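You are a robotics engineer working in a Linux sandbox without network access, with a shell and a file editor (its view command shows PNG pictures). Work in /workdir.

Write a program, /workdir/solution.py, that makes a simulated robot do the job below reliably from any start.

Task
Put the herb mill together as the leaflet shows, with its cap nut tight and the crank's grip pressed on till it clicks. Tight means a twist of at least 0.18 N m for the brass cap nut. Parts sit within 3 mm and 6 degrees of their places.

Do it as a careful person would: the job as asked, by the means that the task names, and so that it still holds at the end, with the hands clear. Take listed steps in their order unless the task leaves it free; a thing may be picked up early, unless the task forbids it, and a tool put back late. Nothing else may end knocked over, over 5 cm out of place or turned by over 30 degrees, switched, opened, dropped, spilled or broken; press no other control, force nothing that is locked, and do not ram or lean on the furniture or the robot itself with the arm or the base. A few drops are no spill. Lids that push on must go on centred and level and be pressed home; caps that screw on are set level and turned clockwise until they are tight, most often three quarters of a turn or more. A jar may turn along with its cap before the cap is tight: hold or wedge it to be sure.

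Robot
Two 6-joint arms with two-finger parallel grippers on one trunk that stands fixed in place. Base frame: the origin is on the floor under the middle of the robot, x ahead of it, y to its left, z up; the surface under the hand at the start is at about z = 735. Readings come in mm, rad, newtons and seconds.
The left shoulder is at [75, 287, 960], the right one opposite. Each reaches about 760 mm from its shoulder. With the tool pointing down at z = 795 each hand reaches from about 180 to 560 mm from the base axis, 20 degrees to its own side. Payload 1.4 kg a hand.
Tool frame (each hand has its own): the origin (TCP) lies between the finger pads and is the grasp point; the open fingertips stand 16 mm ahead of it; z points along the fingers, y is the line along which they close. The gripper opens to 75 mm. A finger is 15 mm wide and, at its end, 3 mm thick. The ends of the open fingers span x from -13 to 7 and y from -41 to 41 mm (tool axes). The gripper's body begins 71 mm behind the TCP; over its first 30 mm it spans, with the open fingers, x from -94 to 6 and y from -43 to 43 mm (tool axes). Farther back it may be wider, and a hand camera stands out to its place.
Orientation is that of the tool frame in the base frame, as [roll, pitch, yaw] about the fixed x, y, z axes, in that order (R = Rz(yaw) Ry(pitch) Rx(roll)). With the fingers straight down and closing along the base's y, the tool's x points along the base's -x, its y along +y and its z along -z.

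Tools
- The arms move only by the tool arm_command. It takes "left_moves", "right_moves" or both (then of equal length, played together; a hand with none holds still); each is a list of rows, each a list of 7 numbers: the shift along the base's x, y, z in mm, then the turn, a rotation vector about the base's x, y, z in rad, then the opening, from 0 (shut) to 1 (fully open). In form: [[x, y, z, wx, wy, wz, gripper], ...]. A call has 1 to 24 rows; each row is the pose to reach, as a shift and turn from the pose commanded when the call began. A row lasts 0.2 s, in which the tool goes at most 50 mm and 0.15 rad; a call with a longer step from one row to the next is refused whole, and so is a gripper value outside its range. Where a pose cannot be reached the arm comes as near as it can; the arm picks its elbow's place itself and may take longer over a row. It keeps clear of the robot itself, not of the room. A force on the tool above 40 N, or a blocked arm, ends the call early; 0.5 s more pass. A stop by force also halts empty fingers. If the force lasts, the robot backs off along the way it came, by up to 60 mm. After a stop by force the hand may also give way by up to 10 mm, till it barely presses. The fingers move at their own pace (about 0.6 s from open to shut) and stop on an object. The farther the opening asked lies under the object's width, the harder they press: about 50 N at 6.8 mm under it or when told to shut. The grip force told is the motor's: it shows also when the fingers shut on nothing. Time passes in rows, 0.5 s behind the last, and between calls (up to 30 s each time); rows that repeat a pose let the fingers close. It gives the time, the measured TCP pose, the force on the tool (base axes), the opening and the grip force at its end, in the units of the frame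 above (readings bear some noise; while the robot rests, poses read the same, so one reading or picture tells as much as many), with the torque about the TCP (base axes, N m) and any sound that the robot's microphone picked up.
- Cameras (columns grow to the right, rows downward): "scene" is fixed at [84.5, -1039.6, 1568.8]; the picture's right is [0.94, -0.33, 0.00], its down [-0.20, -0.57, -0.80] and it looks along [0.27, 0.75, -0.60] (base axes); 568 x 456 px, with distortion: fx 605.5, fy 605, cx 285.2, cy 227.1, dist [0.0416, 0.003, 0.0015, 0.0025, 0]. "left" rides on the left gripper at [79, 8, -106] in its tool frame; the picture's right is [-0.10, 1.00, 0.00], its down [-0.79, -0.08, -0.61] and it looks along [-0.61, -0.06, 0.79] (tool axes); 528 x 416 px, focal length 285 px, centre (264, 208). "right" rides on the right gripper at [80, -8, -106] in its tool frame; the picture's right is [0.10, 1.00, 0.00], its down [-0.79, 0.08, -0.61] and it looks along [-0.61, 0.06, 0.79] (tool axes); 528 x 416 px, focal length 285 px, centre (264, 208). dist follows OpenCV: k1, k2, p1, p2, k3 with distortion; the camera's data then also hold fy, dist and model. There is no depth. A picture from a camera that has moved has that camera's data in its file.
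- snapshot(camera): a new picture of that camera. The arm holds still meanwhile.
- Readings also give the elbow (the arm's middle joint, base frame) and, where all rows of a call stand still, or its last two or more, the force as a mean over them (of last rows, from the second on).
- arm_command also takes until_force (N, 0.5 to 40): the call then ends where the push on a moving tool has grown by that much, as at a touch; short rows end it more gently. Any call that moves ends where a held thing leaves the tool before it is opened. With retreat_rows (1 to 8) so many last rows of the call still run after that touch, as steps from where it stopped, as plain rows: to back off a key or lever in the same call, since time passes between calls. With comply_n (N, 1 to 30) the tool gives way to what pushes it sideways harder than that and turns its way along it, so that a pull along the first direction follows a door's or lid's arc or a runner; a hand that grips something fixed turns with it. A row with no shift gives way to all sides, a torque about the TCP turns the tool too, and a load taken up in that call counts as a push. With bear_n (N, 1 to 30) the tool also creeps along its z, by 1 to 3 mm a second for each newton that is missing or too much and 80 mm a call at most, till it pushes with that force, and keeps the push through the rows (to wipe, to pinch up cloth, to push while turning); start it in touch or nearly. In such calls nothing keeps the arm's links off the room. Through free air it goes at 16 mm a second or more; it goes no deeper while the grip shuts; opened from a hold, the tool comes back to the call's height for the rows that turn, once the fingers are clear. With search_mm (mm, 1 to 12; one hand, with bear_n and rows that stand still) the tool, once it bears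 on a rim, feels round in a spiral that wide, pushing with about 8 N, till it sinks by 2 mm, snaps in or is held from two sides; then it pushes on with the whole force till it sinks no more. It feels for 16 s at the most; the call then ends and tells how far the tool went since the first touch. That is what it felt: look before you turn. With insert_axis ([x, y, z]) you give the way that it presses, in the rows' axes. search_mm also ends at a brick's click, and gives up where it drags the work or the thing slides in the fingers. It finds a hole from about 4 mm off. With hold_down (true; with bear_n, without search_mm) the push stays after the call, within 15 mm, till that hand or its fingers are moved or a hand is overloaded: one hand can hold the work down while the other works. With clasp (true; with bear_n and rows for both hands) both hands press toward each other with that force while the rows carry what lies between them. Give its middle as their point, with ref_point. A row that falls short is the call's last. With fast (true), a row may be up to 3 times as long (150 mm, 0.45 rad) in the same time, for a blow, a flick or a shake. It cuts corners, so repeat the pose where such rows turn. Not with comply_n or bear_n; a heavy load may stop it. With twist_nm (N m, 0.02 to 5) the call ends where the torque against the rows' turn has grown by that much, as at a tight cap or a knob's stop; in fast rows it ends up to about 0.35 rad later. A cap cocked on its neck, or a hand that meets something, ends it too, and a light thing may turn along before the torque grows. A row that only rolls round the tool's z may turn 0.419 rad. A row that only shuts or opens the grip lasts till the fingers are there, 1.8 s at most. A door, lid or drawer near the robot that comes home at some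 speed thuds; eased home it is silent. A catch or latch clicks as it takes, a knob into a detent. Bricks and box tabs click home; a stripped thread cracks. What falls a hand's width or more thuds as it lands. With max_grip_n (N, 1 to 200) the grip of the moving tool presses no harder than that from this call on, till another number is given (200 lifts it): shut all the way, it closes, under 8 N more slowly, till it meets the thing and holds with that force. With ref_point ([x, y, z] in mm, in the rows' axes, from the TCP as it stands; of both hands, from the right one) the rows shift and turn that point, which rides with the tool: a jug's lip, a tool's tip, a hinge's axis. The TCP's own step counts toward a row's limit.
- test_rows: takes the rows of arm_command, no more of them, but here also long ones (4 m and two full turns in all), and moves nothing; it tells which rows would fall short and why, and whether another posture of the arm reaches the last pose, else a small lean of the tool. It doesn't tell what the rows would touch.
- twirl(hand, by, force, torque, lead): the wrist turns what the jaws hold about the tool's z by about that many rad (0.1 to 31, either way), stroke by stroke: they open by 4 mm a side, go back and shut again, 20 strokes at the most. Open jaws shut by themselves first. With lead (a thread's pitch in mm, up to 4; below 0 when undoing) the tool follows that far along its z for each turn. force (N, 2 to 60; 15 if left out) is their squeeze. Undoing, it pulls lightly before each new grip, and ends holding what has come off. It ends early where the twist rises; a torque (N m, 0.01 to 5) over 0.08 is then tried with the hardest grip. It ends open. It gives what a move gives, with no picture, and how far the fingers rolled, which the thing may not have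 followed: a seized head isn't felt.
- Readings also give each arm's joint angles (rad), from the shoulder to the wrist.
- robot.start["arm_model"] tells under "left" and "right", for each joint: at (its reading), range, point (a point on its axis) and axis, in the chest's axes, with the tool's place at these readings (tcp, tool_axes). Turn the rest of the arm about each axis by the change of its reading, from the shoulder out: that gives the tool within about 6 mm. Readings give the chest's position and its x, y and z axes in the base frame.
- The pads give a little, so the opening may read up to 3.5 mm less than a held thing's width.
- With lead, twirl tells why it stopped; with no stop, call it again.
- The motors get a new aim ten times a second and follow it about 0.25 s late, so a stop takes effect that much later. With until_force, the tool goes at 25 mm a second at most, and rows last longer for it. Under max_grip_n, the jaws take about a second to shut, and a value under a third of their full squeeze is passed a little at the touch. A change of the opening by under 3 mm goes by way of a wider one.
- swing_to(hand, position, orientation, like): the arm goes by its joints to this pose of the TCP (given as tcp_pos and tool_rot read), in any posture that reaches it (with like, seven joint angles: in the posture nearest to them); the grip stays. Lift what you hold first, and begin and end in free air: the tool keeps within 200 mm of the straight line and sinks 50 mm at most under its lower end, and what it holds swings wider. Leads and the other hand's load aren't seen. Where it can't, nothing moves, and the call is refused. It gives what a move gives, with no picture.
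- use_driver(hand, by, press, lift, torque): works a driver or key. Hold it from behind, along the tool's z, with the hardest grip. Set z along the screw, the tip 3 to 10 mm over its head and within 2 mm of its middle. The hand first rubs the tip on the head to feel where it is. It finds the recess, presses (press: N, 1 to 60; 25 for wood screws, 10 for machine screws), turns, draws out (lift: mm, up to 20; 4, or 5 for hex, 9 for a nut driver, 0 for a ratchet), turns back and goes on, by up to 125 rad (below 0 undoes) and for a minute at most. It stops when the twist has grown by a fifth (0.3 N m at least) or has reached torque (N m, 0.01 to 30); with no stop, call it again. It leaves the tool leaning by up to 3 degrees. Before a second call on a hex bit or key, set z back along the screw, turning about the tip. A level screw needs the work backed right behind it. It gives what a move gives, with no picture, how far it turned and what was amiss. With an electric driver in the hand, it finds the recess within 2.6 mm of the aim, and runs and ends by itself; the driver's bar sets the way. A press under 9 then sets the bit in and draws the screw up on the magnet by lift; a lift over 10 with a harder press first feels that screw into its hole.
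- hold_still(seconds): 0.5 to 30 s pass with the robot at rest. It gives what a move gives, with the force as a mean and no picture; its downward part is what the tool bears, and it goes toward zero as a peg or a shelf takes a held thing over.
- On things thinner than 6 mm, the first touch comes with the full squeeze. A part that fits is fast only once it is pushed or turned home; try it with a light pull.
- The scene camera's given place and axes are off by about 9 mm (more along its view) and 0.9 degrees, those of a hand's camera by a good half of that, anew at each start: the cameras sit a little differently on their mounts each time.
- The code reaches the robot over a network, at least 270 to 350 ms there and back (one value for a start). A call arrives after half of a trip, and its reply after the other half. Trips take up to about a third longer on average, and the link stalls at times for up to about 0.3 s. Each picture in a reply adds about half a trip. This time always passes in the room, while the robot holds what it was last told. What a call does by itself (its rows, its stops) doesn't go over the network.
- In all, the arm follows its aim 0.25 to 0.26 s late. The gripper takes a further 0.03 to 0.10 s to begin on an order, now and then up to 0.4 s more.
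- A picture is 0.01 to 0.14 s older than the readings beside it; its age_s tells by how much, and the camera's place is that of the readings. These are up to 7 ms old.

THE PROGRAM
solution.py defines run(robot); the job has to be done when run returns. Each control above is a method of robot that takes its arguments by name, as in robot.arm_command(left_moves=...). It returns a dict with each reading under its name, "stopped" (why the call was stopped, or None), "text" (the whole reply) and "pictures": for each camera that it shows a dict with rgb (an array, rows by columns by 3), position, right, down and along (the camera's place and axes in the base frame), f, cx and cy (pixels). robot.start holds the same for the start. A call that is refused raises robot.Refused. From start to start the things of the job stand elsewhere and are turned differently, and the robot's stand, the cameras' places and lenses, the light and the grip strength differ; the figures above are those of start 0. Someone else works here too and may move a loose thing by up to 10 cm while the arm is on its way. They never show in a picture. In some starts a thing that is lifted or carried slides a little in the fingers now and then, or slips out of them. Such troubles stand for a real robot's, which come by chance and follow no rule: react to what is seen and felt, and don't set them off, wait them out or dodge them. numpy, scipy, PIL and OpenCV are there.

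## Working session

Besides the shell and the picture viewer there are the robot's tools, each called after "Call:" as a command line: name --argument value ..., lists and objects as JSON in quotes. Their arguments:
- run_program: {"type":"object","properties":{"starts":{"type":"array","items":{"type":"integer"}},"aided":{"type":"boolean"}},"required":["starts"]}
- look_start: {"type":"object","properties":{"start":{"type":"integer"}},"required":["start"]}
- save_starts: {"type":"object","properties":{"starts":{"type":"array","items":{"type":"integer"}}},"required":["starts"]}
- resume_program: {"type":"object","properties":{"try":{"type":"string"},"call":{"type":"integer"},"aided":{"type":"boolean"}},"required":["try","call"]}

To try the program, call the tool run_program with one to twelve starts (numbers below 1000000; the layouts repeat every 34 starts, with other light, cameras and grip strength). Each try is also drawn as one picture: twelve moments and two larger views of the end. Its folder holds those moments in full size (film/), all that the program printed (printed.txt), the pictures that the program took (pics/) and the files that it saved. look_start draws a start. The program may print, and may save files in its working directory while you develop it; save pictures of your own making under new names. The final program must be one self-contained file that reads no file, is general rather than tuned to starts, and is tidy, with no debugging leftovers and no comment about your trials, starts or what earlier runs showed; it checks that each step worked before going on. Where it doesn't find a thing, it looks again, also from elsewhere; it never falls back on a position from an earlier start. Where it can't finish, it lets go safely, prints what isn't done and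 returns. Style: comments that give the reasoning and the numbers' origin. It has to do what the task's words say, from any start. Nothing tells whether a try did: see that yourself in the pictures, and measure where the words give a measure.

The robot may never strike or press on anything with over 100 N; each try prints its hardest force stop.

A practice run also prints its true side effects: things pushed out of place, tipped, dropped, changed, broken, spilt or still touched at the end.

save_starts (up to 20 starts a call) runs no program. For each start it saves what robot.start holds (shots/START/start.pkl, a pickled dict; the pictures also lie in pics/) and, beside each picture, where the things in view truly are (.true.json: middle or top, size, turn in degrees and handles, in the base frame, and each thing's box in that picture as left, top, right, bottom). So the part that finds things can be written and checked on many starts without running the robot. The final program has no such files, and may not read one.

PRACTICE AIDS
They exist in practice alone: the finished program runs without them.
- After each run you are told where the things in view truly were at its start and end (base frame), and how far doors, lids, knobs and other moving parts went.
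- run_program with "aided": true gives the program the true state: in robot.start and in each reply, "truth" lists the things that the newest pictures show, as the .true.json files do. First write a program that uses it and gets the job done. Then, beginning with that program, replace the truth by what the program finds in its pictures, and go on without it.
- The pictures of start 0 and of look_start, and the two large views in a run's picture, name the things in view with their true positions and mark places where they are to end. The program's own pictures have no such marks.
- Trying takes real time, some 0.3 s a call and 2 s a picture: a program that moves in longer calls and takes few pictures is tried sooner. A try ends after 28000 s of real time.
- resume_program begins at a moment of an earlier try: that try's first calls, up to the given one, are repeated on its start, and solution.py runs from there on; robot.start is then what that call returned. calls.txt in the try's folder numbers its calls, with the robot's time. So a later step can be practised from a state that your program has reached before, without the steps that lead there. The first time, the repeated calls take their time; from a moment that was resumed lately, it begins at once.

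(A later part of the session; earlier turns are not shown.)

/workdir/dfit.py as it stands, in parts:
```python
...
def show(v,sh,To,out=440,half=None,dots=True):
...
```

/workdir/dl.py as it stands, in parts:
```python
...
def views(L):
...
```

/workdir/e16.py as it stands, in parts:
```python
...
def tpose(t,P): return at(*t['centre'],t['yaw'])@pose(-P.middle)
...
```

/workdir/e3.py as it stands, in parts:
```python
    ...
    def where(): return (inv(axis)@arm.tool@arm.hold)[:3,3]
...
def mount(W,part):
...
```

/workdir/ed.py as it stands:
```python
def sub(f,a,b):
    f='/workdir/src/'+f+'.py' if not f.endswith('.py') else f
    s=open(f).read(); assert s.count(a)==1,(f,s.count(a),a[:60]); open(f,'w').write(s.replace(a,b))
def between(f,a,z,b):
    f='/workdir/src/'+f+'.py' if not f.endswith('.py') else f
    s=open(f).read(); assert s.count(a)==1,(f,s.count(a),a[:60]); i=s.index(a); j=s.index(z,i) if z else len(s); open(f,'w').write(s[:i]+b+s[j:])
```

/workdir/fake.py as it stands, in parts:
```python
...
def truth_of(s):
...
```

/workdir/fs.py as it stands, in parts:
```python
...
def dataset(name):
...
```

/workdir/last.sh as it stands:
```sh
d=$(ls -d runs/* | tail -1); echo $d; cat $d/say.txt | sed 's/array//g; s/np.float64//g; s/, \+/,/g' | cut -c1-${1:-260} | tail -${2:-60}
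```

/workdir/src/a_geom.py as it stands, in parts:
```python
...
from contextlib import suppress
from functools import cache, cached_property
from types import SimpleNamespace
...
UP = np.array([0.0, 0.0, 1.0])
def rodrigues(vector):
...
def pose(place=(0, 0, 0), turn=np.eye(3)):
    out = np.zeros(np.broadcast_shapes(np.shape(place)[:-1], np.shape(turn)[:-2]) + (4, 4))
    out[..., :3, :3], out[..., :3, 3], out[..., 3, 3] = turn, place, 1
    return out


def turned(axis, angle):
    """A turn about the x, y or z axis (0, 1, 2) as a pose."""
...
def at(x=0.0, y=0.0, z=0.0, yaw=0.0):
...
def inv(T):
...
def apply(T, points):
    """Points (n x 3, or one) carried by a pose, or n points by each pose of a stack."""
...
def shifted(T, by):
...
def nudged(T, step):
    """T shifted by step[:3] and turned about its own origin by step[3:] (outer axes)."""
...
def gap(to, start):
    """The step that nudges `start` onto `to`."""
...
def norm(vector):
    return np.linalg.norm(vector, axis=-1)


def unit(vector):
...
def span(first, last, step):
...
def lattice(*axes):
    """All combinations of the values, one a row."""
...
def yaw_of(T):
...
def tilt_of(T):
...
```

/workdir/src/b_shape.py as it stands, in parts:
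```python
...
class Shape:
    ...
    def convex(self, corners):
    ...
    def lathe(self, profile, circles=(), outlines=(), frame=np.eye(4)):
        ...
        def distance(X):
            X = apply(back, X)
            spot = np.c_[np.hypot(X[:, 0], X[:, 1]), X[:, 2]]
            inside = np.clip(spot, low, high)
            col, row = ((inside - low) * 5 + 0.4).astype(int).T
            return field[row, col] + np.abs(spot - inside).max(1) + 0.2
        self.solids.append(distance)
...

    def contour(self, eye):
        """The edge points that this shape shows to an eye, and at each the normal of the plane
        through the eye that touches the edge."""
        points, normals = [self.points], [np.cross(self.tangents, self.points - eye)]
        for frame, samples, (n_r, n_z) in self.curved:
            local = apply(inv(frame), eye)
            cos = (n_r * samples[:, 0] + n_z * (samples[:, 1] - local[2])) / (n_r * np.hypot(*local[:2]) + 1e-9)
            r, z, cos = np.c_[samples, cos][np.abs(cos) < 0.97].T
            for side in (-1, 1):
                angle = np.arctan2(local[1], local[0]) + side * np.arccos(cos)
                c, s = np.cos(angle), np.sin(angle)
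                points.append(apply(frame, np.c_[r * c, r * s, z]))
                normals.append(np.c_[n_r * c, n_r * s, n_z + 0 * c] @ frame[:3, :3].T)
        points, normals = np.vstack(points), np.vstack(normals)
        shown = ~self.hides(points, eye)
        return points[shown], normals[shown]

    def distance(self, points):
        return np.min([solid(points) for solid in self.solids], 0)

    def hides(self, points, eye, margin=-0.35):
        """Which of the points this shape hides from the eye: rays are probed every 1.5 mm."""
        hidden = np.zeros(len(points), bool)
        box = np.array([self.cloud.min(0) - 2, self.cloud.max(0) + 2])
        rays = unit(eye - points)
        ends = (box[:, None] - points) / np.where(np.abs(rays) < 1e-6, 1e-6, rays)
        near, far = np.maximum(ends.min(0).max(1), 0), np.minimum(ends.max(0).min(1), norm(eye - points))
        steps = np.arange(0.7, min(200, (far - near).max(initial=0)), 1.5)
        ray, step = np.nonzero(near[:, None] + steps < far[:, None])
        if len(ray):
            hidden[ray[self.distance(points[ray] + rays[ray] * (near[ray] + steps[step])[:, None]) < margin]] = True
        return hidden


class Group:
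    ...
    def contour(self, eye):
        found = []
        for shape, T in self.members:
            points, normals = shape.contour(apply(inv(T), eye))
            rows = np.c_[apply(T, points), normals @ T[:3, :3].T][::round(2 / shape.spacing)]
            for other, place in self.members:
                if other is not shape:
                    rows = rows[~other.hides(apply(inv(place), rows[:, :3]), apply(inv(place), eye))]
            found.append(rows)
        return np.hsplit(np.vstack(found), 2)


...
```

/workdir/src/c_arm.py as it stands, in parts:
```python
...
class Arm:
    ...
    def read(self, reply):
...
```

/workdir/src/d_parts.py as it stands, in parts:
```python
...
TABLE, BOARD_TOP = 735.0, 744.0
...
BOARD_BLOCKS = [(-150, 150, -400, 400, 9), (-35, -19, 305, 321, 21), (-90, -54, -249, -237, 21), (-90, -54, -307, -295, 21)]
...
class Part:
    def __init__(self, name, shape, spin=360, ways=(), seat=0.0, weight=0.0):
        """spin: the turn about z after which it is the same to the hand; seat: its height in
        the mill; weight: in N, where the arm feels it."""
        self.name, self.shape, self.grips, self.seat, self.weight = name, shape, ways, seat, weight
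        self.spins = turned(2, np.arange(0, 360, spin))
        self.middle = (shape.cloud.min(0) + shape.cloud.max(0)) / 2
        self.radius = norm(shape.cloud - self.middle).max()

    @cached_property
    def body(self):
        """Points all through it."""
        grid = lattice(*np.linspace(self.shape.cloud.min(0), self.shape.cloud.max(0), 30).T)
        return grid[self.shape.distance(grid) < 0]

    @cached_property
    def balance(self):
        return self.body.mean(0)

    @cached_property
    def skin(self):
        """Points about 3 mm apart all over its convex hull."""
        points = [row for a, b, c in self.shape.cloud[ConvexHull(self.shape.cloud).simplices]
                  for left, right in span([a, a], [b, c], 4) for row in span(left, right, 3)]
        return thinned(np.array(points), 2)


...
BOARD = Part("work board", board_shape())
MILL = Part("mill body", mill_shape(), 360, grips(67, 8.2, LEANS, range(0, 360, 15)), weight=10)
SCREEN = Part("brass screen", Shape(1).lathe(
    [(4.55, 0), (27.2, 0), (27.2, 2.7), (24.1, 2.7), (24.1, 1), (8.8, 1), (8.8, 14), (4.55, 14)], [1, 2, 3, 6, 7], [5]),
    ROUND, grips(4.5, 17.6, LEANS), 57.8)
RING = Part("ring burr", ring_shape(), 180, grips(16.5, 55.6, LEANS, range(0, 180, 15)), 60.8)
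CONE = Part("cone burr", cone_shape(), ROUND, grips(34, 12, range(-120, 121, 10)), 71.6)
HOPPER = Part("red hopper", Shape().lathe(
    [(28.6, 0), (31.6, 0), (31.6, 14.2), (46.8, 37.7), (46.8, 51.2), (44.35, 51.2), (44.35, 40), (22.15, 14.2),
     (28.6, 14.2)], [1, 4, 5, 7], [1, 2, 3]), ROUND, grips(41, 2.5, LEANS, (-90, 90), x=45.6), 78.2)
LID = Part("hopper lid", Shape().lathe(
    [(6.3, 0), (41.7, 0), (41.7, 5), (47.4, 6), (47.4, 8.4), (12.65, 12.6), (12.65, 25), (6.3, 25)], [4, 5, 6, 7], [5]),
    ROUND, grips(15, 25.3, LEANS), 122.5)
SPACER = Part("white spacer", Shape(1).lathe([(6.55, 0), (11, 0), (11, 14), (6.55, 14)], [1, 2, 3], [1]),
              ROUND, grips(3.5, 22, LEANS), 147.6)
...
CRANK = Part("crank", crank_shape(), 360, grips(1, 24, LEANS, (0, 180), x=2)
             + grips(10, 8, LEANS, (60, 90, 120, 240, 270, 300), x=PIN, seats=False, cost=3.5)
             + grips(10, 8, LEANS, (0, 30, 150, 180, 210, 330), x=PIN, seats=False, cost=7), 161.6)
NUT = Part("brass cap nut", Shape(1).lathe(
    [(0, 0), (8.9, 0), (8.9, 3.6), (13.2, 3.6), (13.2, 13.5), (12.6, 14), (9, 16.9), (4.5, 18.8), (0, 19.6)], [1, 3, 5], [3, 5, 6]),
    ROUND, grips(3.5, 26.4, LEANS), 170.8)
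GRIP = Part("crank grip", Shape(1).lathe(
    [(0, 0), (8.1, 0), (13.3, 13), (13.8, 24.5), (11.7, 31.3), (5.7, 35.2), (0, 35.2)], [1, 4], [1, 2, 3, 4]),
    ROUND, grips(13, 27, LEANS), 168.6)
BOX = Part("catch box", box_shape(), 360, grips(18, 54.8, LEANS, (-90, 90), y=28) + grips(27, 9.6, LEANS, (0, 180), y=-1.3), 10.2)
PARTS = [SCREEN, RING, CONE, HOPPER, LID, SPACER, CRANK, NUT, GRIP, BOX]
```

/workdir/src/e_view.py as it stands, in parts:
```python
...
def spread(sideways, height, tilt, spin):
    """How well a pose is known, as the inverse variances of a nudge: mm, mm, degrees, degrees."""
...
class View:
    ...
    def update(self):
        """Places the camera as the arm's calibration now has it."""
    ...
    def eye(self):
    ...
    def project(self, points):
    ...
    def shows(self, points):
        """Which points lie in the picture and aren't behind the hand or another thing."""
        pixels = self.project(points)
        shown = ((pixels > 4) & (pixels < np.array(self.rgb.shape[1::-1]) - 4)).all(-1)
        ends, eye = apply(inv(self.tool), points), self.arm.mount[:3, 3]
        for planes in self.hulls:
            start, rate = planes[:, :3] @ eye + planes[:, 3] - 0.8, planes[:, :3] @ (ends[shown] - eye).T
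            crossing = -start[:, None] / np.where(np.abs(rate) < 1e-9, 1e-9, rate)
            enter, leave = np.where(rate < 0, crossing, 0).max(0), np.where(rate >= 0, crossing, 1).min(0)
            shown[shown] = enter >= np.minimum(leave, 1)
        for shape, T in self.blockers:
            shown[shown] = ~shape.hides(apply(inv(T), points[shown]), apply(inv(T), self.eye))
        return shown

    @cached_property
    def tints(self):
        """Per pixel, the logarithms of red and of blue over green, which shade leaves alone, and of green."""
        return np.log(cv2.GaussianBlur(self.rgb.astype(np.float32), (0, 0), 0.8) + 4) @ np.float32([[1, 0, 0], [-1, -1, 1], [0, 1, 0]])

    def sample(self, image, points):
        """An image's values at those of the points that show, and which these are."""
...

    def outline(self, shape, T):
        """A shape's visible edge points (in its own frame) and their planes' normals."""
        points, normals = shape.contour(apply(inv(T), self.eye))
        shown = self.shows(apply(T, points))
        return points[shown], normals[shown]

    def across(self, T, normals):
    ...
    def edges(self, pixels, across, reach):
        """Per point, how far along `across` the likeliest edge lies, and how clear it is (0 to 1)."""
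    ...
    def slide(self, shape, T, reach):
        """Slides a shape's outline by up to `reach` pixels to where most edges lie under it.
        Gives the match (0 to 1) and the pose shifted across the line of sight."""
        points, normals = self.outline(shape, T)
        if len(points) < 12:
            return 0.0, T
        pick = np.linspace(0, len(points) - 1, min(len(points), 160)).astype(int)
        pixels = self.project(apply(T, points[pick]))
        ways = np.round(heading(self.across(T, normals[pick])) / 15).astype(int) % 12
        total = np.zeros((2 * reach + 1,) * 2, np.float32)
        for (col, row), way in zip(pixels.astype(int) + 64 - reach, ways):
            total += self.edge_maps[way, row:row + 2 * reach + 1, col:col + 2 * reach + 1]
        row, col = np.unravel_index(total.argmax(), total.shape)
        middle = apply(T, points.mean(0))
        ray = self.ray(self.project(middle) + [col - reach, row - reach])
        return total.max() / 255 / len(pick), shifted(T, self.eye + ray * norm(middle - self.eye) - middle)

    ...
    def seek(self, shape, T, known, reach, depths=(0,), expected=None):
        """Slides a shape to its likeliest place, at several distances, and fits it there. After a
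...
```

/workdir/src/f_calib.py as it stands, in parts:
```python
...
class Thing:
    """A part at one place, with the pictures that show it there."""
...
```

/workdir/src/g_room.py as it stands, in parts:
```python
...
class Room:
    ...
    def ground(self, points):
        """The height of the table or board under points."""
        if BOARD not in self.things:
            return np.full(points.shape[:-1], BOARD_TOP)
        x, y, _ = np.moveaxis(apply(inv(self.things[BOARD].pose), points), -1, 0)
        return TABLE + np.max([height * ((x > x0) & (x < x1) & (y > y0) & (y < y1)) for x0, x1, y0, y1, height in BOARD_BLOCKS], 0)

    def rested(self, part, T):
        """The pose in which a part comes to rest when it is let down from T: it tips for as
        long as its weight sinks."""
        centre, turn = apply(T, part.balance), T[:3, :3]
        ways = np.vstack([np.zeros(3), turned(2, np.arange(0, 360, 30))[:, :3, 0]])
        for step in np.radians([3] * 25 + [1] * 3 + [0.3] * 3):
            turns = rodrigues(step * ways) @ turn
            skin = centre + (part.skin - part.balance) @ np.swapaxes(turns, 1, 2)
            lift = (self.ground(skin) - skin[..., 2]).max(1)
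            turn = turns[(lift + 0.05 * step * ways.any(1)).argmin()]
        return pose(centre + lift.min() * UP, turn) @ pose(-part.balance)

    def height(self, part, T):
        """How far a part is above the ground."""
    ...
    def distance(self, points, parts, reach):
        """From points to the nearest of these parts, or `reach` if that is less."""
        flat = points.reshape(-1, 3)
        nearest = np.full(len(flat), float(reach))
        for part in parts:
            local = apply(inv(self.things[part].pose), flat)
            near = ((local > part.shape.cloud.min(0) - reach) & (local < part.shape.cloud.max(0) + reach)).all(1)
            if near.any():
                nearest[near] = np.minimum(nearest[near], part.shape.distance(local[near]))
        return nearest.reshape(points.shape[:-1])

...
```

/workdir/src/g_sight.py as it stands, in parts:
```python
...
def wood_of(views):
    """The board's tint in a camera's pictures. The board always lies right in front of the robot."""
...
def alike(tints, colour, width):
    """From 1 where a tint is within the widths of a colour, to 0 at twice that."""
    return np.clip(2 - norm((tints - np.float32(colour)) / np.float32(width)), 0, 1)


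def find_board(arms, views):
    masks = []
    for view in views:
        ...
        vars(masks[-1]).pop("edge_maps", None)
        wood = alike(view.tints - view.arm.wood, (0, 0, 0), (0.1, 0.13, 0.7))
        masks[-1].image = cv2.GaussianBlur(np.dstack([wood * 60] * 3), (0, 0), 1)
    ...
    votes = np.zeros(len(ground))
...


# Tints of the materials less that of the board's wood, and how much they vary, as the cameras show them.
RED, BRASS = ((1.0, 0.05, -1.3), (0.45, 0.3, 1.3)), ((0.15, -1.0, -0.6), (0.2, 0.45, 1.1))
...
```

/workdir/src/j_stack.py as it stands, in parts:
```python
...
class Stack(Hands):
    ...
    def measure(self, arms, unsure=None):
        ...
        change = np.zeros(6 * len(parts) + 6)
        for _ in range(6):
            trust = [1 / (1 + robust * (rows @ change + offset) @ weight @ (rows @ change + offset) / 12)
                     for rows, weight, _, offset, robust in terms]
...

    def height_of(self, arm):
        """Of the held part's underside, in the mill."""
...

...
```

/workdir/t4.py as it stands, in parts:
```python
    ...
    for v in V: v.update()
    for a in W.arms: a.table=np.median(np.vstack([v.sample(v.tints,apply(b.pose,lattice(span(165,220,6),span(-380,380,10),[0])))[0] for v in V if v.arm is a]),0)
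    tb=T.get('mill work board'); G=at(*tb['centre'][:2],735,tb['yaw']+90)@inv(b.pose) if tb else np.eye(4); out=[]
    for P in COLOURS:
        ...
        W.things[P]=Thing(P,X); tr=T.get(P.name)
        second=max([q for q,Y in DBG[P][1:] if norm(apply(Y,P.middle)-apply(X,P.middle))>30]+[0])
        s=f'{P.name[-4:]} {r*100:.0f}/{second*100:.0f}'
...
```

View /workdir/v/a.png

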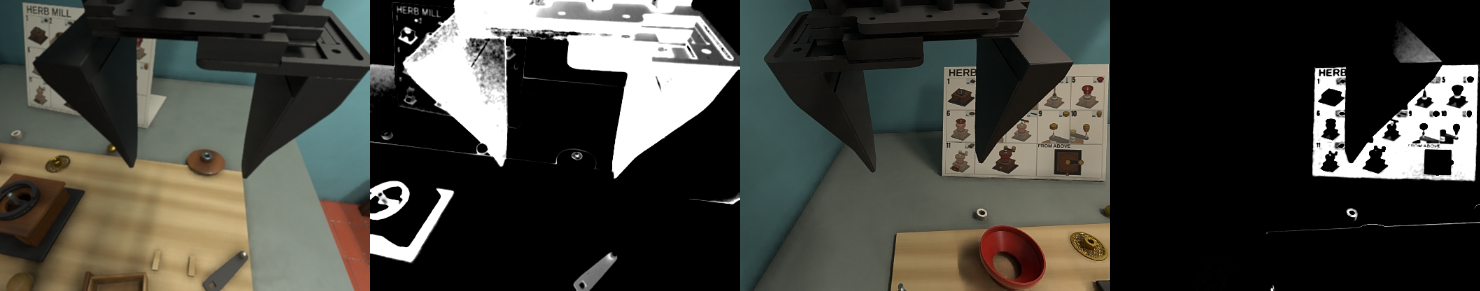

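```bash
cd /workdir; export OPENBLAS_NUM_THREADS=1; ls runs/040_start5/pics | wc -l; wc -l < runs/040_start5/calls.txt; grep -c snapshot runs/040_start5/calls.txt
python3 - <<'E'
from ed import *
sub('b_shape','''    def contour(self, eye):
        """The edge points that this shape shows to an eye, and at each the normal of the plane
        through the eye that touches the edge."""''','''    def contour(self, eye, most=None):
        """The edge points that this shape shows to an eye, and at each the normal of the plane
        through the eye that touches the edge. For speed, `most` thins them out."""''')
sub('b_shape','''        points, normals = np.vstack(points), np.vstack(normals)
        shown =''','''        points, normals = np.vstack(points), np.vstack(normals)
        if most and most < len(points):
            points, normals = (rows[np.arange(most) * len(rows) // most] for rows in (points, normals))
        shown =''')
sub('b_shape','''    def contour(self, eye):
        found = []''','''    def contour(self, eye, most=None):
        found = []''')
sub('b_shape','shape.contour(apply(inv(T), eye))','shape.contour(apply(inv(T), eye), most)')
sub('b_shape','''    def distance(self, points):
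        return np.min''','''    @cached_property
    def middle(self):
        return (self.cloud.min(0) + self.cloud.max(0)) / 2

    @cached_property
    def radius(self):
        return norm(self.cloud - self.middle).max()

    def distance(self, points):
        return np.min''')
sub('d_parts','''        self.middle = (shape.cloud.min(0) + shape.cloud.max(0)) / 2
        self.radius = norm(shape.cloud - self.middle).max()
''','''        self.middle, self.radius = shape.middle, shape.radius
''')
between('e_view','''        ends, eye = apply(inv(self.tool), points)''','''    @cached_property
    def tints''','''        ends, eye = apply(inv(self.tool), points), self.arm.mount[:3, 3]
        for planes in self.hulls if shown.any() else ():
            start, rate = planes[:, :3] @ eye + planes[:, 3] - 0.8, planes[:, :3] @ (ends[shown] - eye).T
            crossing = -start[:, None] / np.where(np.abs(rate) < 1e-9, 1e-9, rate)
            enter, leave = np.where(rate < 0, crossing, 0).max(0), np.where(rate >= 0, crossing, 1).min(0)
            shown[shown] = enter >= np.minimum(leave, 1)
        rays = unit(points - self.eye)
        for shape, T in self.blockers:
            way = T[:3, :3] @ shape.middle + T[:3, 3] - self.eye
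            near = shown & (way @ way - (rays @ way) ** 2 < shape.radius ** 2)
            if near.any():
                back = inv(T)
                shown[near] = ~shape.hides(apply(back, points[near]), apply(back, self.eye))
        return shown

''')
sub('e_view','''    def outline(self, shape, T):''','''    def outline(self, shape, T, most=None):''')
sub('e_view','shape.contour(apply(inv(T), self.eye))','shape.contour(apply(inv(T), self.eye), most)')
sub('e_view','''        points, normals = self.outline(shape, T)
        if len(points) < 12:''','''        points, normals = self.outline(shape, T, 200)
        if len(points) < 12:''')
between('g_room','''        for step in np.radians([3] * 25''','''    def height''','''        for step in np.radians([3, 1, 0.3]):
            for _ in range(40):
                turns = rodrigues(step * ways) @ turn
                skin = centre + (part.skin - part.balance) @ np.swapaxes(turns, 1, 2)
                skin = skin[:, skin[0, :, 2] < skin[0, :, 2].min() + 28]       # nothing higher can touch
                lift = (self.ground(skin) - skin[..., 2]).max(1)
                best = (lift + 0.05 * step * ways.any(1)).argmin()
                turn = turns[best]
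                if not best:
                    break
        return pose(centre + lift[best] * UP, turn) @ pose(-part.balance)

''')
sub('d_parts','''MILL = Part("mill body"''','''FACE = np.array([(x, y, z) for x, z in ((-96, 0), (96, 265)) for y in (-210, 210)], float)     # the leaflet leans back
LEAFLET = Part("leaflet", Shape().convex(np.vstack([FACE, FACE[2:] * [1, 1, 0]])))
MILL = Part("mill body"''')
between('g_sight','''# Tints of the materials''',None,'''def table_of(views, board):
    behind = apply(board.pose, lattice(span(165, 220, 6), span(-380, 380, 10), [0]))
    return np.median(np.vstack([view.sample(view.tints, behind)[0] for view in views]), 0)


# Tints of the materials less that of the board's wood, and how much they vary, as the cameras show them.
RED, BRASS = ((1.0, 0.05, -1.3), (0.45, 0.3, 1.3)), ((0.15, -1.0, -0.6), (0.2, 0.45, 1.1))
BROWN, BEECH = ((0.23, -0.1, -1.0), (0.15, 0.27, 0.8)), ((0.14, -0.22, -0.2), (0.08, 0.14, 0.7))
STEEL, BLACK = ((-0.12, 0.14, -0.8), (0.1, 0.13, 0.6)), ((-0.17, 0.25, -1.1), (0.15, 0.2, 0.8))
WHITE = ((-0.14, 0.23, 0.4), (0.07, 0.1, 0.5))
# Large and striking things first: where one of them is, no smaller one can be.
COLOURS = {HOPPER: [RED], MILL: [BROWN, BLACK], LID: [BROWN, STEEL], BOX: [BROWN], SCREEN: [BRASS], CRANK: [BLACK, STEEL],
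           RING: [STEEL], CONE: [STEEL], NUT: [BRASS], SPACER: [WHITE], GRIP: [BEECH]}


def likeness(view, colours):
    """Per pixel, how much it looks like one of these materials and not like the table."""
    tints = view.tints - view.arm.wood
    return np.max([alike(tints, *colour) for colour in colours], 0) * (1 - alike(view.tints, view.arm.table, (0.035, 0.04, 0.5)))


def find_leaflet(views, board):
    """It stands behind the board, and is moved till it covers most of the white in the pictures."""
    masks = [likeness(view, [WHITE]) - 0.3 for view in views]
    face = np.vstack([span(left, right, 25) for left, right in span(FACE[:2], FACE[2:], 35)])
    T = board.pose @ at(360)
    for size in (4, 2, 2, 1, 1):
        tries = T @ at(*(size * lattice((-8, 0, 8), (-25, 0, 25), [0], (-2, 0, 2))).T)
        votes = np.zeros((len(tries), len(face)))
        for view, mask in zip(views, masks):
            white, shown = view.sample(mask, apply(tries, face).reshape(-1, 3))
            votes.ravel()[shown] += white
        T = tries[votes.sum(1).argmax()]
    return Thing(LEAFLET, T)


@cache
def rests_of(part):
    """The ways in which a part can lie on level ground, upright first, with its weight over the origin."""
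    found = []
    for turn in [np.eye(4), *turned(1, [90, 180, 270]), *turned(0, [90, 270])][:3 if len(part.spins) > 2 else 6]:
        T = Room([]).rested(part, turn)
        if all(T[2, :3] @ other[2, :3] < 0.9 for other in found):
            found.append(shifted(T, -apply(T, part.balance) * [1, 1, 0] - BOARD_TOP * UP))
    return found


def likely_spots(room, views, masks, part, centre, reach):
    """Places on the ground where all the pictures show a part's colours, the likeliest first."""
    board = room.things[BOARD].pose[:2, 3]
    axes = span(*np.clip(centre[0] + np.array([-reach, reach]), board[0] - 190, 780), 4), \\
        span(*np.clip(centre[1] + np.array([-reach, reach]), board[1] - 560, board[1] + 560), 4)
    spots = lattice(*axes, [0])
    spots[:, 2] = room.ground(spots)
    total, seen = np.zeros((2, len(spots)))
    for view, mask in zip(views, masks):
        blockers, view.blockers = view.blockers, []
        for shape, T in blockers:
            outline = cv2.convexHull(np.clip(view.project(apply(T, shape.cloud)), -2000, 2000).astype(np.int32))
            mask = cv2.fillConvexPoly(mask.copy(), outline, -1)
        like, shown = view.sample(mask, spots + min(part.balance[2], 15) * UP)
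        view.blockers = blockers
        total[shown] += np.maximum(like, 0)
        seen[shown] += np.where(like < 0, 0.2, 1)
    score = cv2.GaussianBlur((total / (seen + 1)).reshape(len(axes[0]), -1), (0, 0), min(part.radius, 40) / 12).ravel()
    floor = max(0.05, score.max() / 3)
    for _ in range(5):
        best = spots[score.argmax()]
        if score.max() > floor:
            yield best
        score[norm(spots - best) < 0.6 * part.radius + 20] = 0


def clearest(views, points, count):
    """The pictures that show most of these points, and from nearest."""
    worth = np.array([view.shows(points).mean() ** 2 / norm(view.eye - points.mean(0)) for view in views])
    return [views[k] for k in np.argsort(-worth)[:count] if worth[k] > worth.max() / 6]


def rating(views, masks, part, T):
    """How well a part's outline and colours agree with the pictures: over 0.2 for the part itself."""
    body, total, seen = part.body[::len(part.body) // 100], 0.0, 0.0
    for view in views:
        match, slid = view.slide(part.shape, T, 4)
        like, shown = view.sample(masks[view], apply(slid, body))
        total += match * (0.25 * shown.mean() + 0.75 * like.sum() / len(body))
        seen += shown.mean()
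    return total / (seen + 0.4)


def combined(views, part, T, known):
    """The pose that suits the fits in all pictures best. Each camera's place is open by 2 mm."""
    fits = [fit for fit in (view.seek(part.shape, T, known, 6) for view in views) if fit.share > 0.5]
    weights = [np.linalg.inv(np.linalg.inv(fit.weight + known / 100) + np.linalg.inv(spread(2, 2, 1, 1))) for fit in fits]
    pull = sum((weight @ gap(fit.pose, T) for weight, fit in zip(weights, fits)), np.zeros(6))
    return nudged(T, np.linalg.solve(sum(weights) + known / 4, pull)), fits


def best_yaw(fits, part):
    """The turn that a nearly symmetric part lacks: it is told by the few edges that differ."""
    turns = turned(2, np.arange(0, 360, 90) if part is MILL else np.arange(0, 180, 5))
    votes = np.zeros(len(turns))
    for fit, (k, turn) in itertools.product(fits, enumerate(turns)):
        view, T = fit.view, fit.pose @ turn
        points, normals = view.outline(part.shape, T)
        if part is RING:
            points, normals = (rows[norm(points[:, :2]) > 29] for rows in (points, normals))
        if len(points):
            offset, clear = view.edges(view.project(apply(T, points)), view.across(T, normals), 1.5)
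            votes[k] += (clear * (np.abs(offset) < 1) - 0.25).sum() / norm(view.eye - T[:3, 3]) ** 2
    return turns[votes.argmax()]


def search(room, views, part, fallen, centre=(0, 0), reach=1000):
    """Finds a part in pictures. Gives its rating and pose. A `fallen` part may lie on any side."""
    for view in views:
        view.update()
        view.blockers = [(other.shape, thing.pose) for other, thing in room.things.items() if other not in (part, BOARD)]
    masks = {view: likeness(view, COLOURS[part]) for view in views}
    # A step of yaw moves the outline by about 7 mm.
    turns = np.vstack([turned(2, np.arange(0, 360, 360 if len(part.spins) > 1 and abs(rest[2, 2]) > 0.9 else 400 / part.radius)) @ rest
                       for rest in rests_of(part)[:None if fallen else 1]])
    found = [(0.0, None, None)]
    for spot in likely_spots(room, views, masks.values(), part, centre, reach):
        good = clearest(views, spot + 0.6 * part.radius * lattice((-1, 0, 1), (-1, 0, 1), (0.1, 0.7)), 5)
        slides = [(*view.slide(part.shape, shifted(turn, spot), int(6 + 0.35 * part.radius * view.focal / norm(view.eye - spot))), view)
                  for view in good[:2] for turn in turns]
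        tried = []
        for _, T, view in sorted(slides, key=lambda slide: -slide[0]):
            if len(tried) < 4 and all(norm(gap(T, other) / [8, 8, 30, 0.4, 0.4, 0.4]) > 1 for other in tried):
                tried.append(T)
                sight = view.eye - apply(T, part.balance)
                T = view.seek(part.shape, room.rested(part, shifted(T, -sight * room.height(part, T) / sight[2])), spread(8, 2, 6, 8), 8).pose
                found.append((rating(good, masks, part, T) - 0.02 * (tilt_of(T) > 45), T, good))
    DBG[part] = found
    score, T, good = max(found, key=lambda each: each[0])
    if good:
        T, fits = combined(good, part, T, spread(5, 2, 6, 6))
        if part in (MILL, RING):
            T = T @ best_yaw(fits, part)
    return score, T


DBG = {}
''')
E
python3 - <<'E'
s=open('/workdir/t4.py').read()
a=s.index('    for a in W.arms: a.table'); b=s.index('    tb=')
s=s[:a]+'''    for a in W.arms: a.table=table_of([v for v in V if v.arm is a],b)
    lf=W.things[LEAFLET]=find_leaflet(V,b)
'''+s[b:]
s=s.replace('for q,Y in DBG','for q,Y,_ in DBG').replace("out=[]","out=[]; tl=T.get('mill leaflet'); out.append(str(tl and ((G@lf.pose)[:2,3]-tl['centre'][:2]).round())+str(tl and round(yaw_of(G@lf.pose)-tl['yaw']-90)))")
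open('/workdir/t4.py','w').write(s)
E
(python3 t4.py 010_0 010_1 010_3 010_4 010_8 > /tmp/o1 2>&1 &  python3 t4.py 040_11 040_12 040_17 040_20 040_21 > /tmp/o2 2>&1; wait); cat /tmp/o1 /tmp/o2
```

```text
722
1161
358
010_0 54 [11.  5.]1 pper 55/9 body 48/11  lid 47/24  box 48/13 reen 39/16 rank 48/32 burr 31/12 burr 25/15  nut 40/0 acer 25/24 <<363,0,10>> grip 37/6
010_1 56 [32. -3.]-6 pper 57/14 body 50/12  lid 46/26  box 45/21 reen 39/15 rank 31/21 <<775,-160,2>> burr 29/10 burr 34/14  nut 45/15 acer 25/25 <<439,0,6>> grip 28/0
010_3 48 [24. 10.]0 pper 56/10 body 48/15  lid 46/20  box 39/15 reen 39/11 rank 51/18 burr 36/8 burr 40/17  nut 30/16 <<6,0,-32>> acer 30/24 <<390,0,16>> grip 44/0
010_4 46 [6. 4.]1 pper 56/8 body 49/24  lid 45/25  box 43/15 reen 41/19 rank 52/19 burr 42/9 burr 39/17  nut 40/16 acer 39/14 grip 34/6
010_8 44 [ 19. -10.]-3 pper 46/14 <<16,0,1>> body 51/11  lid 46/18  box 40/14 reen 28/17 rank 28/23 <<710,-84,7>> burr 24/17 burr 19/13  nut 45/16 acer 23/22 <<377,0,2>> grip 40/8
040_11 53 [ 14. -13.]3 pper 58/20 body 48/12  lid 44/22  box 39/20 reen 39/18 rank 17/16 <<744,33,4>> burr 33/14 burr 36/17  nut 43/0 <<6,0,15>> acer 29/29 <<190,0,4>> grip 44/0
040_12 54 [ 9. 11.]2 pper 46/12 body 44/19  lid 43/21  box 35/14 reen 34/15 rank 42/29 burr 31/9 burr 25/16  nut 37/20 acer 30/27 <<527,0,8>> grip 44/19
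040_17 48 [7. 4.]-1 pper 60/10 body 52/10  lid 52/24  box 49/19 reen 32/13 rank 60/29 burr 36/9 burr 35/16  nut 37/19 acer 36/35 <<232,0,7>> grip 43/17
040_20 47 [ 8. -9.]0 pper 55/11 body 54/15  lid 49/20  box 41/32 reen 30/15 rank 23/14 <<622,-16,2>> burr 33/11 burr 39/18  nut 50/0 acer 46/10 grip 40/0
040_21 44 [17.  1.]1 pper 56/9 body 48/12  lid 43/16  box 37/12 reen 37/18 rank 29/19 <<509,-147,7>> burr 30/11 burr 29/15  nut 41/0 acer 28/26 <<560,0,11>> grip 38/0
```

```bash
cd /workdir; export OPENBLAS_NUM_THREADS=1; cat > t5.py <<'E'
exec(open('fs.py').read())
import sys
ims=[]
for name in sys.argv[2:]:
    W,V,T=dataset(name); V=[v for v in V if v.tag=='survey']
    for a in W.arms: a.wood=wood_of([v for v in V if v.arm is a])
    b=W.things[BOARD]=find_board(W.arms,V)
    for v in V: v.update()
    for a in W.arms: a.table=table_of([v for v in V if v.arm is a],b)
    W.things[LEAFLET]=find_leaflet(V,b); tb=T['mill work board']; G=b.pose@inv(at(*tb['centre'][:2],735,tb['yaw']+90))
    for P in COLOURS:
        if P.name in T: W.things[P]=Thing(P,G@tpose(T[P.name]))
    for P in [p for p in COLOURS if p.name.split()[-1] in sys.argv[1]]:
        Y=W.things[P].pose; r,X=search(W.room,V,P,False)
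        print(name,P.name,T[P.name]['centre'],T[P.name]['tilt'],sorted([(round(q,2),*Y[:2,3].round()) for q,Y,_ in DBG[P][1:]])[::-1][:4].__repr__().replace('np.float64','').replace('(','').replace(')',''))
        for Z in (X,Y):
            v=clearest(V,apply(Z,P.shape.cloud),1)[0]; ims.append(show(v,[(P.shape,Z)],190,60))
        k=v.rgb; v.rgb=np.dstack([(255*likeness(v,COLOURS[P])).astype(np.uint8)]*3); ims.append(show(v,[(P.shape,Z)],190,60)); v.rgb=k
mos(ims,'v/a.png',6)
E
python3 t5.py 'crank spacer' 010_1 010_8 040_11 040_21
```

```text
010_1 crank [248.0, -399.0, 757.0] 0 [0.31, 729.0, 237.0, 0.31, 719.0, 234.0, 0.3, 727.0, 226.0, 0.23, 673.0, 198.0]
010_1 white spacer [220.0, 109.0, 751.0] 0 [0.25, 658.0, 107.0, 0.25, 657.0, 171.0, 0.16, 658.0, 87.0, 0.13, 675.0, 149.0]
010_8 crank [184.0, -335.0, 757.0] 0 [0.28, 655.0, 226.0, 0.23, 618.0, 239.0, 0.22, 743.0, 258.0, 0.2, 766.0, 262.0]
010_8 white spacer [307.0, 408.0, 751.0] 0 [0.23, 576.0, 143.0, 0.22, 562.0, 23.0, 0.2, 573.0, 118.0, 0.19, 579.0, 171.0]
040_11 crank [277.0, -483.0, 757.0] 0 [0.17, 765.0, 126.0, 0.17, 760.0, 117.0, 0.16, 758.0, 119.0, 0.16, 721.0, 72.0]
040_11 white spacer [507.0, -177.0, 751.0] 0 [0.29, 671.0, -310.0, 0.29, 608.0, -21.0, 0.25, 680.0, -355.0, 0.25, 678.0, -355.0]
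040_21 crank [306.0, -362.0, 757.0] 0 [0.29, 687.0, 13.0, 0.28, 702.0, 26.0, 0.28, 673.0, 8.0, 0.28, 657.0, 8.0]
040_21 white spacer [472.0, 202.0, 751.0] 0 [0.28, 684.0, -327.0, 0.26, 698.0, -376.0, 0.24, 696.0, -370.0, 0.2, 670.0, -285.0]
```

View /workdir/v/a.png

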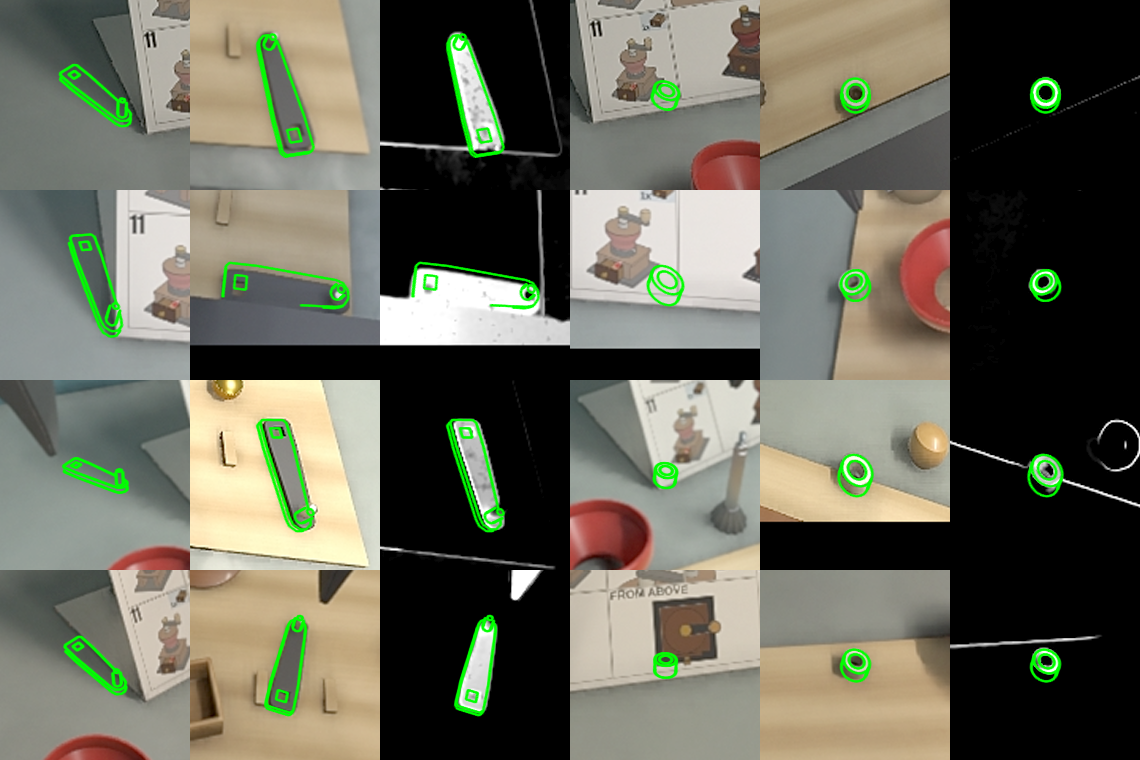

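```bash
cd /workdir; export OPENBLAS_NUM_THREADS=1; 
python3 - <<'E'
from ed import *
sub('g_sight','''    score = cv2.GaussianBlur((total / (seen + 1)).reshape(len(axes[0]), -1), (0, 0), min(part.radius, 40) / 12).ravel()
    floor = max(0.05, score.max() / 3)
''','''    # A part differs from what is around it; a shadow or a wall doesn't.
    near, wide = (cv2.GaussianBlur((total / (seen + 0.7)).reshape(len(axes[0]), -1), (0, 0), min(part.radius, 40) / cells).ravel()
                  for cells in (14, 4))
    score = (near - wide) * (room.distance(spots + 5 * UP, [LEAFLET], 30) > 20)
    floor = max(0.03, score.max() / 3)
''')
sub('g_sight','''            mask = cv2.fillConvexPoly(mask.copy(), outline, -1)
''','''            mask = cv2.fillConvexPoly(cv2.polylines(mask.copy(), [outline], True, -1, 1 + int(shape.radius / 25)), outline, -1)
''')
sub('g_sight','''    for _ in range(5):
        best = spots''','''    for _ in range(6):
        best = spots''')
sub('g_sight','''    for view, mask in zip(views, masks):
        blockers, view.blockers''','''    for view, mask in masks.items():
        blockers, view.blockers''')
sub('g_sight','def likely_spots(room, views, masks,','def likely_spots(room, masks,')
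sub('g_sight','likely_spots(room, views, masks.values(),','likely_spots(room, masks,')
sub('g_sight','''    return Thing(LEAFLET, T)''','''    return Thing(LEAFLET, T @ at(-15))      # its foot is the dimmest part, and comes out short by that''')
E
cat > t6.py <<'E'
exec(open('fake.py').read().split('class Fake')[0])
D=[]
for s in range(34):
    T=truth_of(s); l=T.get('mill leaflet')
    if not l: continue
    X=at(*l['centre'][:2],735,l['yaw']+90)
    D+=[(round(float(LEAFLET.shape.distance(apply(inv(X)@tpose(T[P.name],P),P.shape.cloud)).min())),s,P.name) for P in PARTS+[MILL] if P.name in T]
print(sorted(D)[:6])
E
python3 mk.py e16.py; python3 t6.py
(python3 t4.py 010_0 010_1 010_10 010_8 > /tmp/o1 2>&1 &  python3 t4.py 040_11 040_12 040_20 040_21 > /tmp/o2 2>&1; wait); cat /tmp/o1 /tmp/o2
```

```text
[(52, 7, 'mill body'), (83, 26, 'hopper lid'), (116, 7, 'hopper lid'), (144, 7, 'cone burr'), (150, 26, 'crank grip'), (169, 26, 'ring burr')]
010_0 50 [-4.  3.]1 pper 54/8 body 45/12  lid 47/24  box 48/13 reen 39/16 rank 48/30 burr 31/12 burr 25/15  nut 40/0 acer 46/6 grip 37/6
010_1 51 [17. -2.]-6 pper 56/16 body 48/23  lid 46/26  box 45/22 reen 39/15 rank 42/33 burr 29/10 burr 34/14  nut 45/14 acer 25/25 <<437,0,6>> grip 28/0
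010_10 47 [-4.  1.]-1 pper 56/11 body 20/12 <<32,171,-4>>  lid 51/28  box 48/20 reen 36/12 rank 54/37 burr 39/16 burr 38/19  nut 49/18 acer 31/7 grip 42/0
010_8 47 [ 5. -7.]-3 pper 46/8 <<14,0,1>> body 53/14  lid 46/21  box 40/14 reen 28/17 rank 30/22 <<716,-64,10>> burr 24/17 burr 19/13  nut 45/16 acer 35/12 grip 41/9
040_11 51 [ -0. -17.]3 pper 57/15 body 32/13 <<15,90,4>>  lid 45/22  box 40/13 reen 39/18 rank 29/25 <<628,14,5>> burr 34/13 burr 36/18  nut 43/0 <<6,0,15>> acer 41/14 grip 44/0
040_12 48 [-6. 11.]2 pper 40/12 body 17/12 <<357,-72,2>>  lid 43/21  box 34/22 reen 34/15 rank 44/40 burr 31/10 <<1,-9,2>> burr 25/16  nut 37/20 acer 29/7 grip 44/18
040_20 49 [-7. -8.]0 pper 55/11 body 53/13  lid 49/21  box 40/23 reen 30/15 rank 56/21 burr 33/8 burr 39/18  nut 50/18 acer 46/10 grip 40/0
040_21 47 [ 3. -3.]1 pper 56/10 body 47/18  lid 43/18  box 36/13 reen 37/18 rank 45/29 burr 30/11 burr 29/11  nut 41/0 acer 41/9 grip 38/0
```

```bash
cd /workdir; export OPENBLAS_NUM_THREADS=1; 
python3 - <<'E'
from ed import *
sub('g_sight','''(0, 0), min(part.radius, 40) / cells).ravel()
                  for cells in (14, 4))''','''(0, 0), part.radius / cells).ravel()
                  for cells in (16, 4))''')
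sub('g_sight','[LEAFLET], 30) > 20)','[LEAFLET], 50) > 40)')
sub('g_sight','''        total += match * (0.25 * shown.mean() + 0.75 * like.sum() / len(body))
''','''        cloud = apply(slid, part.shape.cloud)
        rim = cloud[cv2.convexHull(view.project(cloud).astype(np.float32), returnPoints=False)[:, 0]]
        halo = np.vstack([span(a, b, 8) + 7 * unit(np.cross(b - a, a - view.eye)) for a, b in zip(rim, np.roll(rim, -1, 0))])
        around = view.sample(masks[view], halo)[0]
        total += match * shown.mean() * (0.25 + 0.75 * like.sum() / max(1, len(like))) * (1 - around.sum() / (len(around) + 5))
''')
sub('g_sight','''    for view in views:
        view.update()
        view.blockers = [(other.shape, thing.pose) for other, thing in room.things.items() if other not in (part, BOARD)]
    masks =''','''    for view in views:
        view.blockers = [(other.shape, thing.pose) for other, thing in room.things.items() if other not in (part, BOARD)]
    masks =''')
sub('g_sight','''    return np.clip(2 - norm((tints - np.float32(colour)) / np.float32(width)), 0, 1)''','''    off = (tints - np.float32(colour)) / np.float32(width)
    return np.clip(2 - np.sqrt(np.einsum("...i,...i", off, off)), 0, 1)''')
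sub('g_sight','''    tints = view.tints - view.arm.wood
    return np.max([alike(tints, *colour) for colour in colours], 0) * (1''','''    return np.max([alike(view.tints, view.arm.wood + colour, width) for colour, width in colours], 0) * (1''')
sub('g_sight','alike(view.tints - view.arm.wood, (0, 0, 0),','alike(view.tints, view.arm.wood,')
sub('a_geom','''    return np.linalg.norm(vector, axis=-1)''','''    return np.sqrt(np.einsum("...i,...i", vector, vector))''')
sub('b_shape','''        return np.min([solid(points) for solid in self.solids], 0)''','''        return reduce(np.minimum, (solid(points) for solid in self.solids))''')
sub('a_geom','cache, cached_property','cache, cached_property, reduce')
sub('b_shape','''            X = apply(back, X)
            spot = np.c_[np.hypot(X[:, 0], X[:, 1]), X[:, 2]]
            inside = np.clip(spot, low, high)
            col, row = ((inside - low) * 5 + 0.4).astype(int).T
            return field[row, col] + np.abs(spot - inside).max(1) + 0.2''','''            x, y, z = back[:3, :3] @ X.T + back[:3, 3:]
            r = np.sqrt(x * x + y * y)
            col, row = np.minimum(r, high[0]), np.clip(z, low[1], high[1])
            beyond = np.maximum(r - col, np.abs(z - row))
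            return field[((row - low[1]) * 5 + 0.4).astype(int), ((col - low[0]) * 5 + 0.4).astype(int)] + beyond + 0.2''')
between('b_shape','''        box = np.array([self.cloud.min(0) - 2''','''        steps = np.arange(0.7''','''        rays = unit(eye - points)
        ends = (self.bounds[..., None] + [[[-2]], [[2]]] - points.T) / np.where(np.abs(rays) < 1e-6, 1e-6, rays).T
        near, far = np.maximum(ends.min(0).max(0), 0), np.minimum(ends.max(0).min(0), norm(eye - points))
''')
sub('b_shape','''    @cached_property
    def middle(self):
        return (self.cloud.min(0) + self.cloud.max(0)) / 2
''','''    @cached_property
    def bounds(self):
        return np.array([self.cloud.min(0), self.cloud.max(0)])

    @cached_property
    def middle(self):
        return self.bounds.mean(0)
''')
sub('g_room','((local > part.shape.cloud.min(0) - reach) & (local < part.shape.cloud.max(0) + reach)).all(1)','((local > part.shape.bounds[0] - reach) & (local < part.shape.bounds[1] + reach)).all(1)')
sub('d_parts','np.linspace(self.shape.cloud.min(0), self.shape.cloud.max(0), 30)','np.linspace(*self.shape.bounds, 30)')
sub('a_geom','''    out = np.zeros(np.broadcast_shapes(np.shape(place)[:-1], np.shape(turn)[:-2]) + (4, 4))''','''    out = np.zeros(max(np.shape(place)[:-1], np.shape(turn)[:-2], key=len) + (4, 4))''')
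sub('g_room','''        x, y, _ = np.moveaxis(apply(inv(self.things[BOARD].pose), points), -1, 0)
        return TABLE + np.max([height * ((x > x0) & (x < x1) & (y > y0) & (y < y1)) for x0, x1, y0, y1, height in BOARD_BLOCKS], 0)''','''        back = inv(self.things[BOARD].pose)
        x, y = (points @ back[k, :3] + back[k, 3] for k in (0, 1))
        return TABLE + reduce(np.maximum, (height * ((x > x0) & (x < x1) & (y > y0) & (y < y1)) for x0, x1, y0, y1, height in BOARD_BLOCKS))''')
E
python3 - <<'E'
import numpy as np,cv2
# sign check of the halo's normal
rim=np.array([[1,1,10],[-1,1,10],[-1,-1,10],[1,-1,10.]]); h=cv2.convexHull(rim[:,:2].astype(np.float32),returnPoints=False)[:,0]; a,b=rim[h[:2]]; print((a+b)/2,np.cross(b-a,a))
E
cat > t7.py <<'E'
import cProfile,pstats,sys
sys.argv=['x','040_11']; pr=cProfile.Profile(); pr.enable(); exec(open('t4.py').read()); pr.disable(); pstats.Stats(pr).sort_stats('tottime').print_stats(12)
E
(python3 t4.py 010_1 010_10 010_8 040_12 > /tmp/o1 2>&1 &  python3 t7.py > /tmp/o2 2>&1; wait); cat /tmp/o1 /tmp/o2 | grep -v '^$' | sed 's#/workdir/src/##' | cut -c1-230
```

```text
[ 0.  1. 10.] [ 0. 20. -2.]
010_1 43 [17. -2.]-6 pper 56/10 body 45/11  lid 44/19  box 45/18 reen 39/15 rank 41/20 burr 26/9 burr 31/12  nut 45/14 acer 38/6 grip 28/0
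010_10 43 [-4.  1.]-1 pper 56/7 body 43/11  lid 44/18  box 41/20 reen 36/12 rank 49/23 burr 33/7 burr 34/13  nut 49/17 acer 31/7 grip 42/0
010_8 39 [ 5. -7.]-3 pper 46/0 <<16,0,1>> body 47/14  lid 45/14  box 34/12 reen 28/17 rank 20/12 <<716,-65,10>> burr 22/16 burr 18/13  nut 45/16 acer 34/11 grip 42/8
040_12 46 [-6. 11.]2 pper 38/8 body 35/13  lid 39/15  box 31/10 reen 34/15 rank 39/21 burr 28/8 <<1,-9,2>> burr 24/14  nut 36/19 acer 29/7 grip 44/14
040_11 54 [ -0. -17.]3 pper 59/0 body 49/8  lid 44/19  box 37/13 reen 39/18 rank 22/22 <<653,67,5>> burr 31/15 burr 34/16  nut 43/0 <<6,0,15>> acer 40/12 grip 44/7
         11858297 function calls (11839723 primitive calls) in 58.602 seconds
   Ordered by: internal time
   List reduced from 2448 to 12 due to restriction <12>
   ncalls  tottime  percall  cumtime  percall filename:lineno(function)
     8377   10.862    0.001   16.209    0.002 e_view.py:48(shows)
    12049    4.004    0.000   13.579    0.001 b_shape.py:123(hides)
   463648    3.535    0.000    3.535    0.000 {method 'reduce' of 'numpy.ufunc' objects}
     4398    3.420    0.001   21.019    0.005 e_view.py:116(slide)
    10827    3.187    0.000    3.600    0.000 b_shape.py:78(distance)
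    25374    2.877    0.000    3.889    0.000 b_shape.py:46(<lambda>)
     8955    2.064    0.000    2.064    0.000 {remap}
   125644    2.009    0.000    2.453    0.000 a_geom.py:54(apply)
     6361    1.787    0.000   17.935    0.003 b_shape.py:89(contour)
     2985    1.773    0.001    4.168    0.001 e_view.py:87(edges)
      336    1.344    0.004    1.923    0.006 g_sight.py:12(alike)
```

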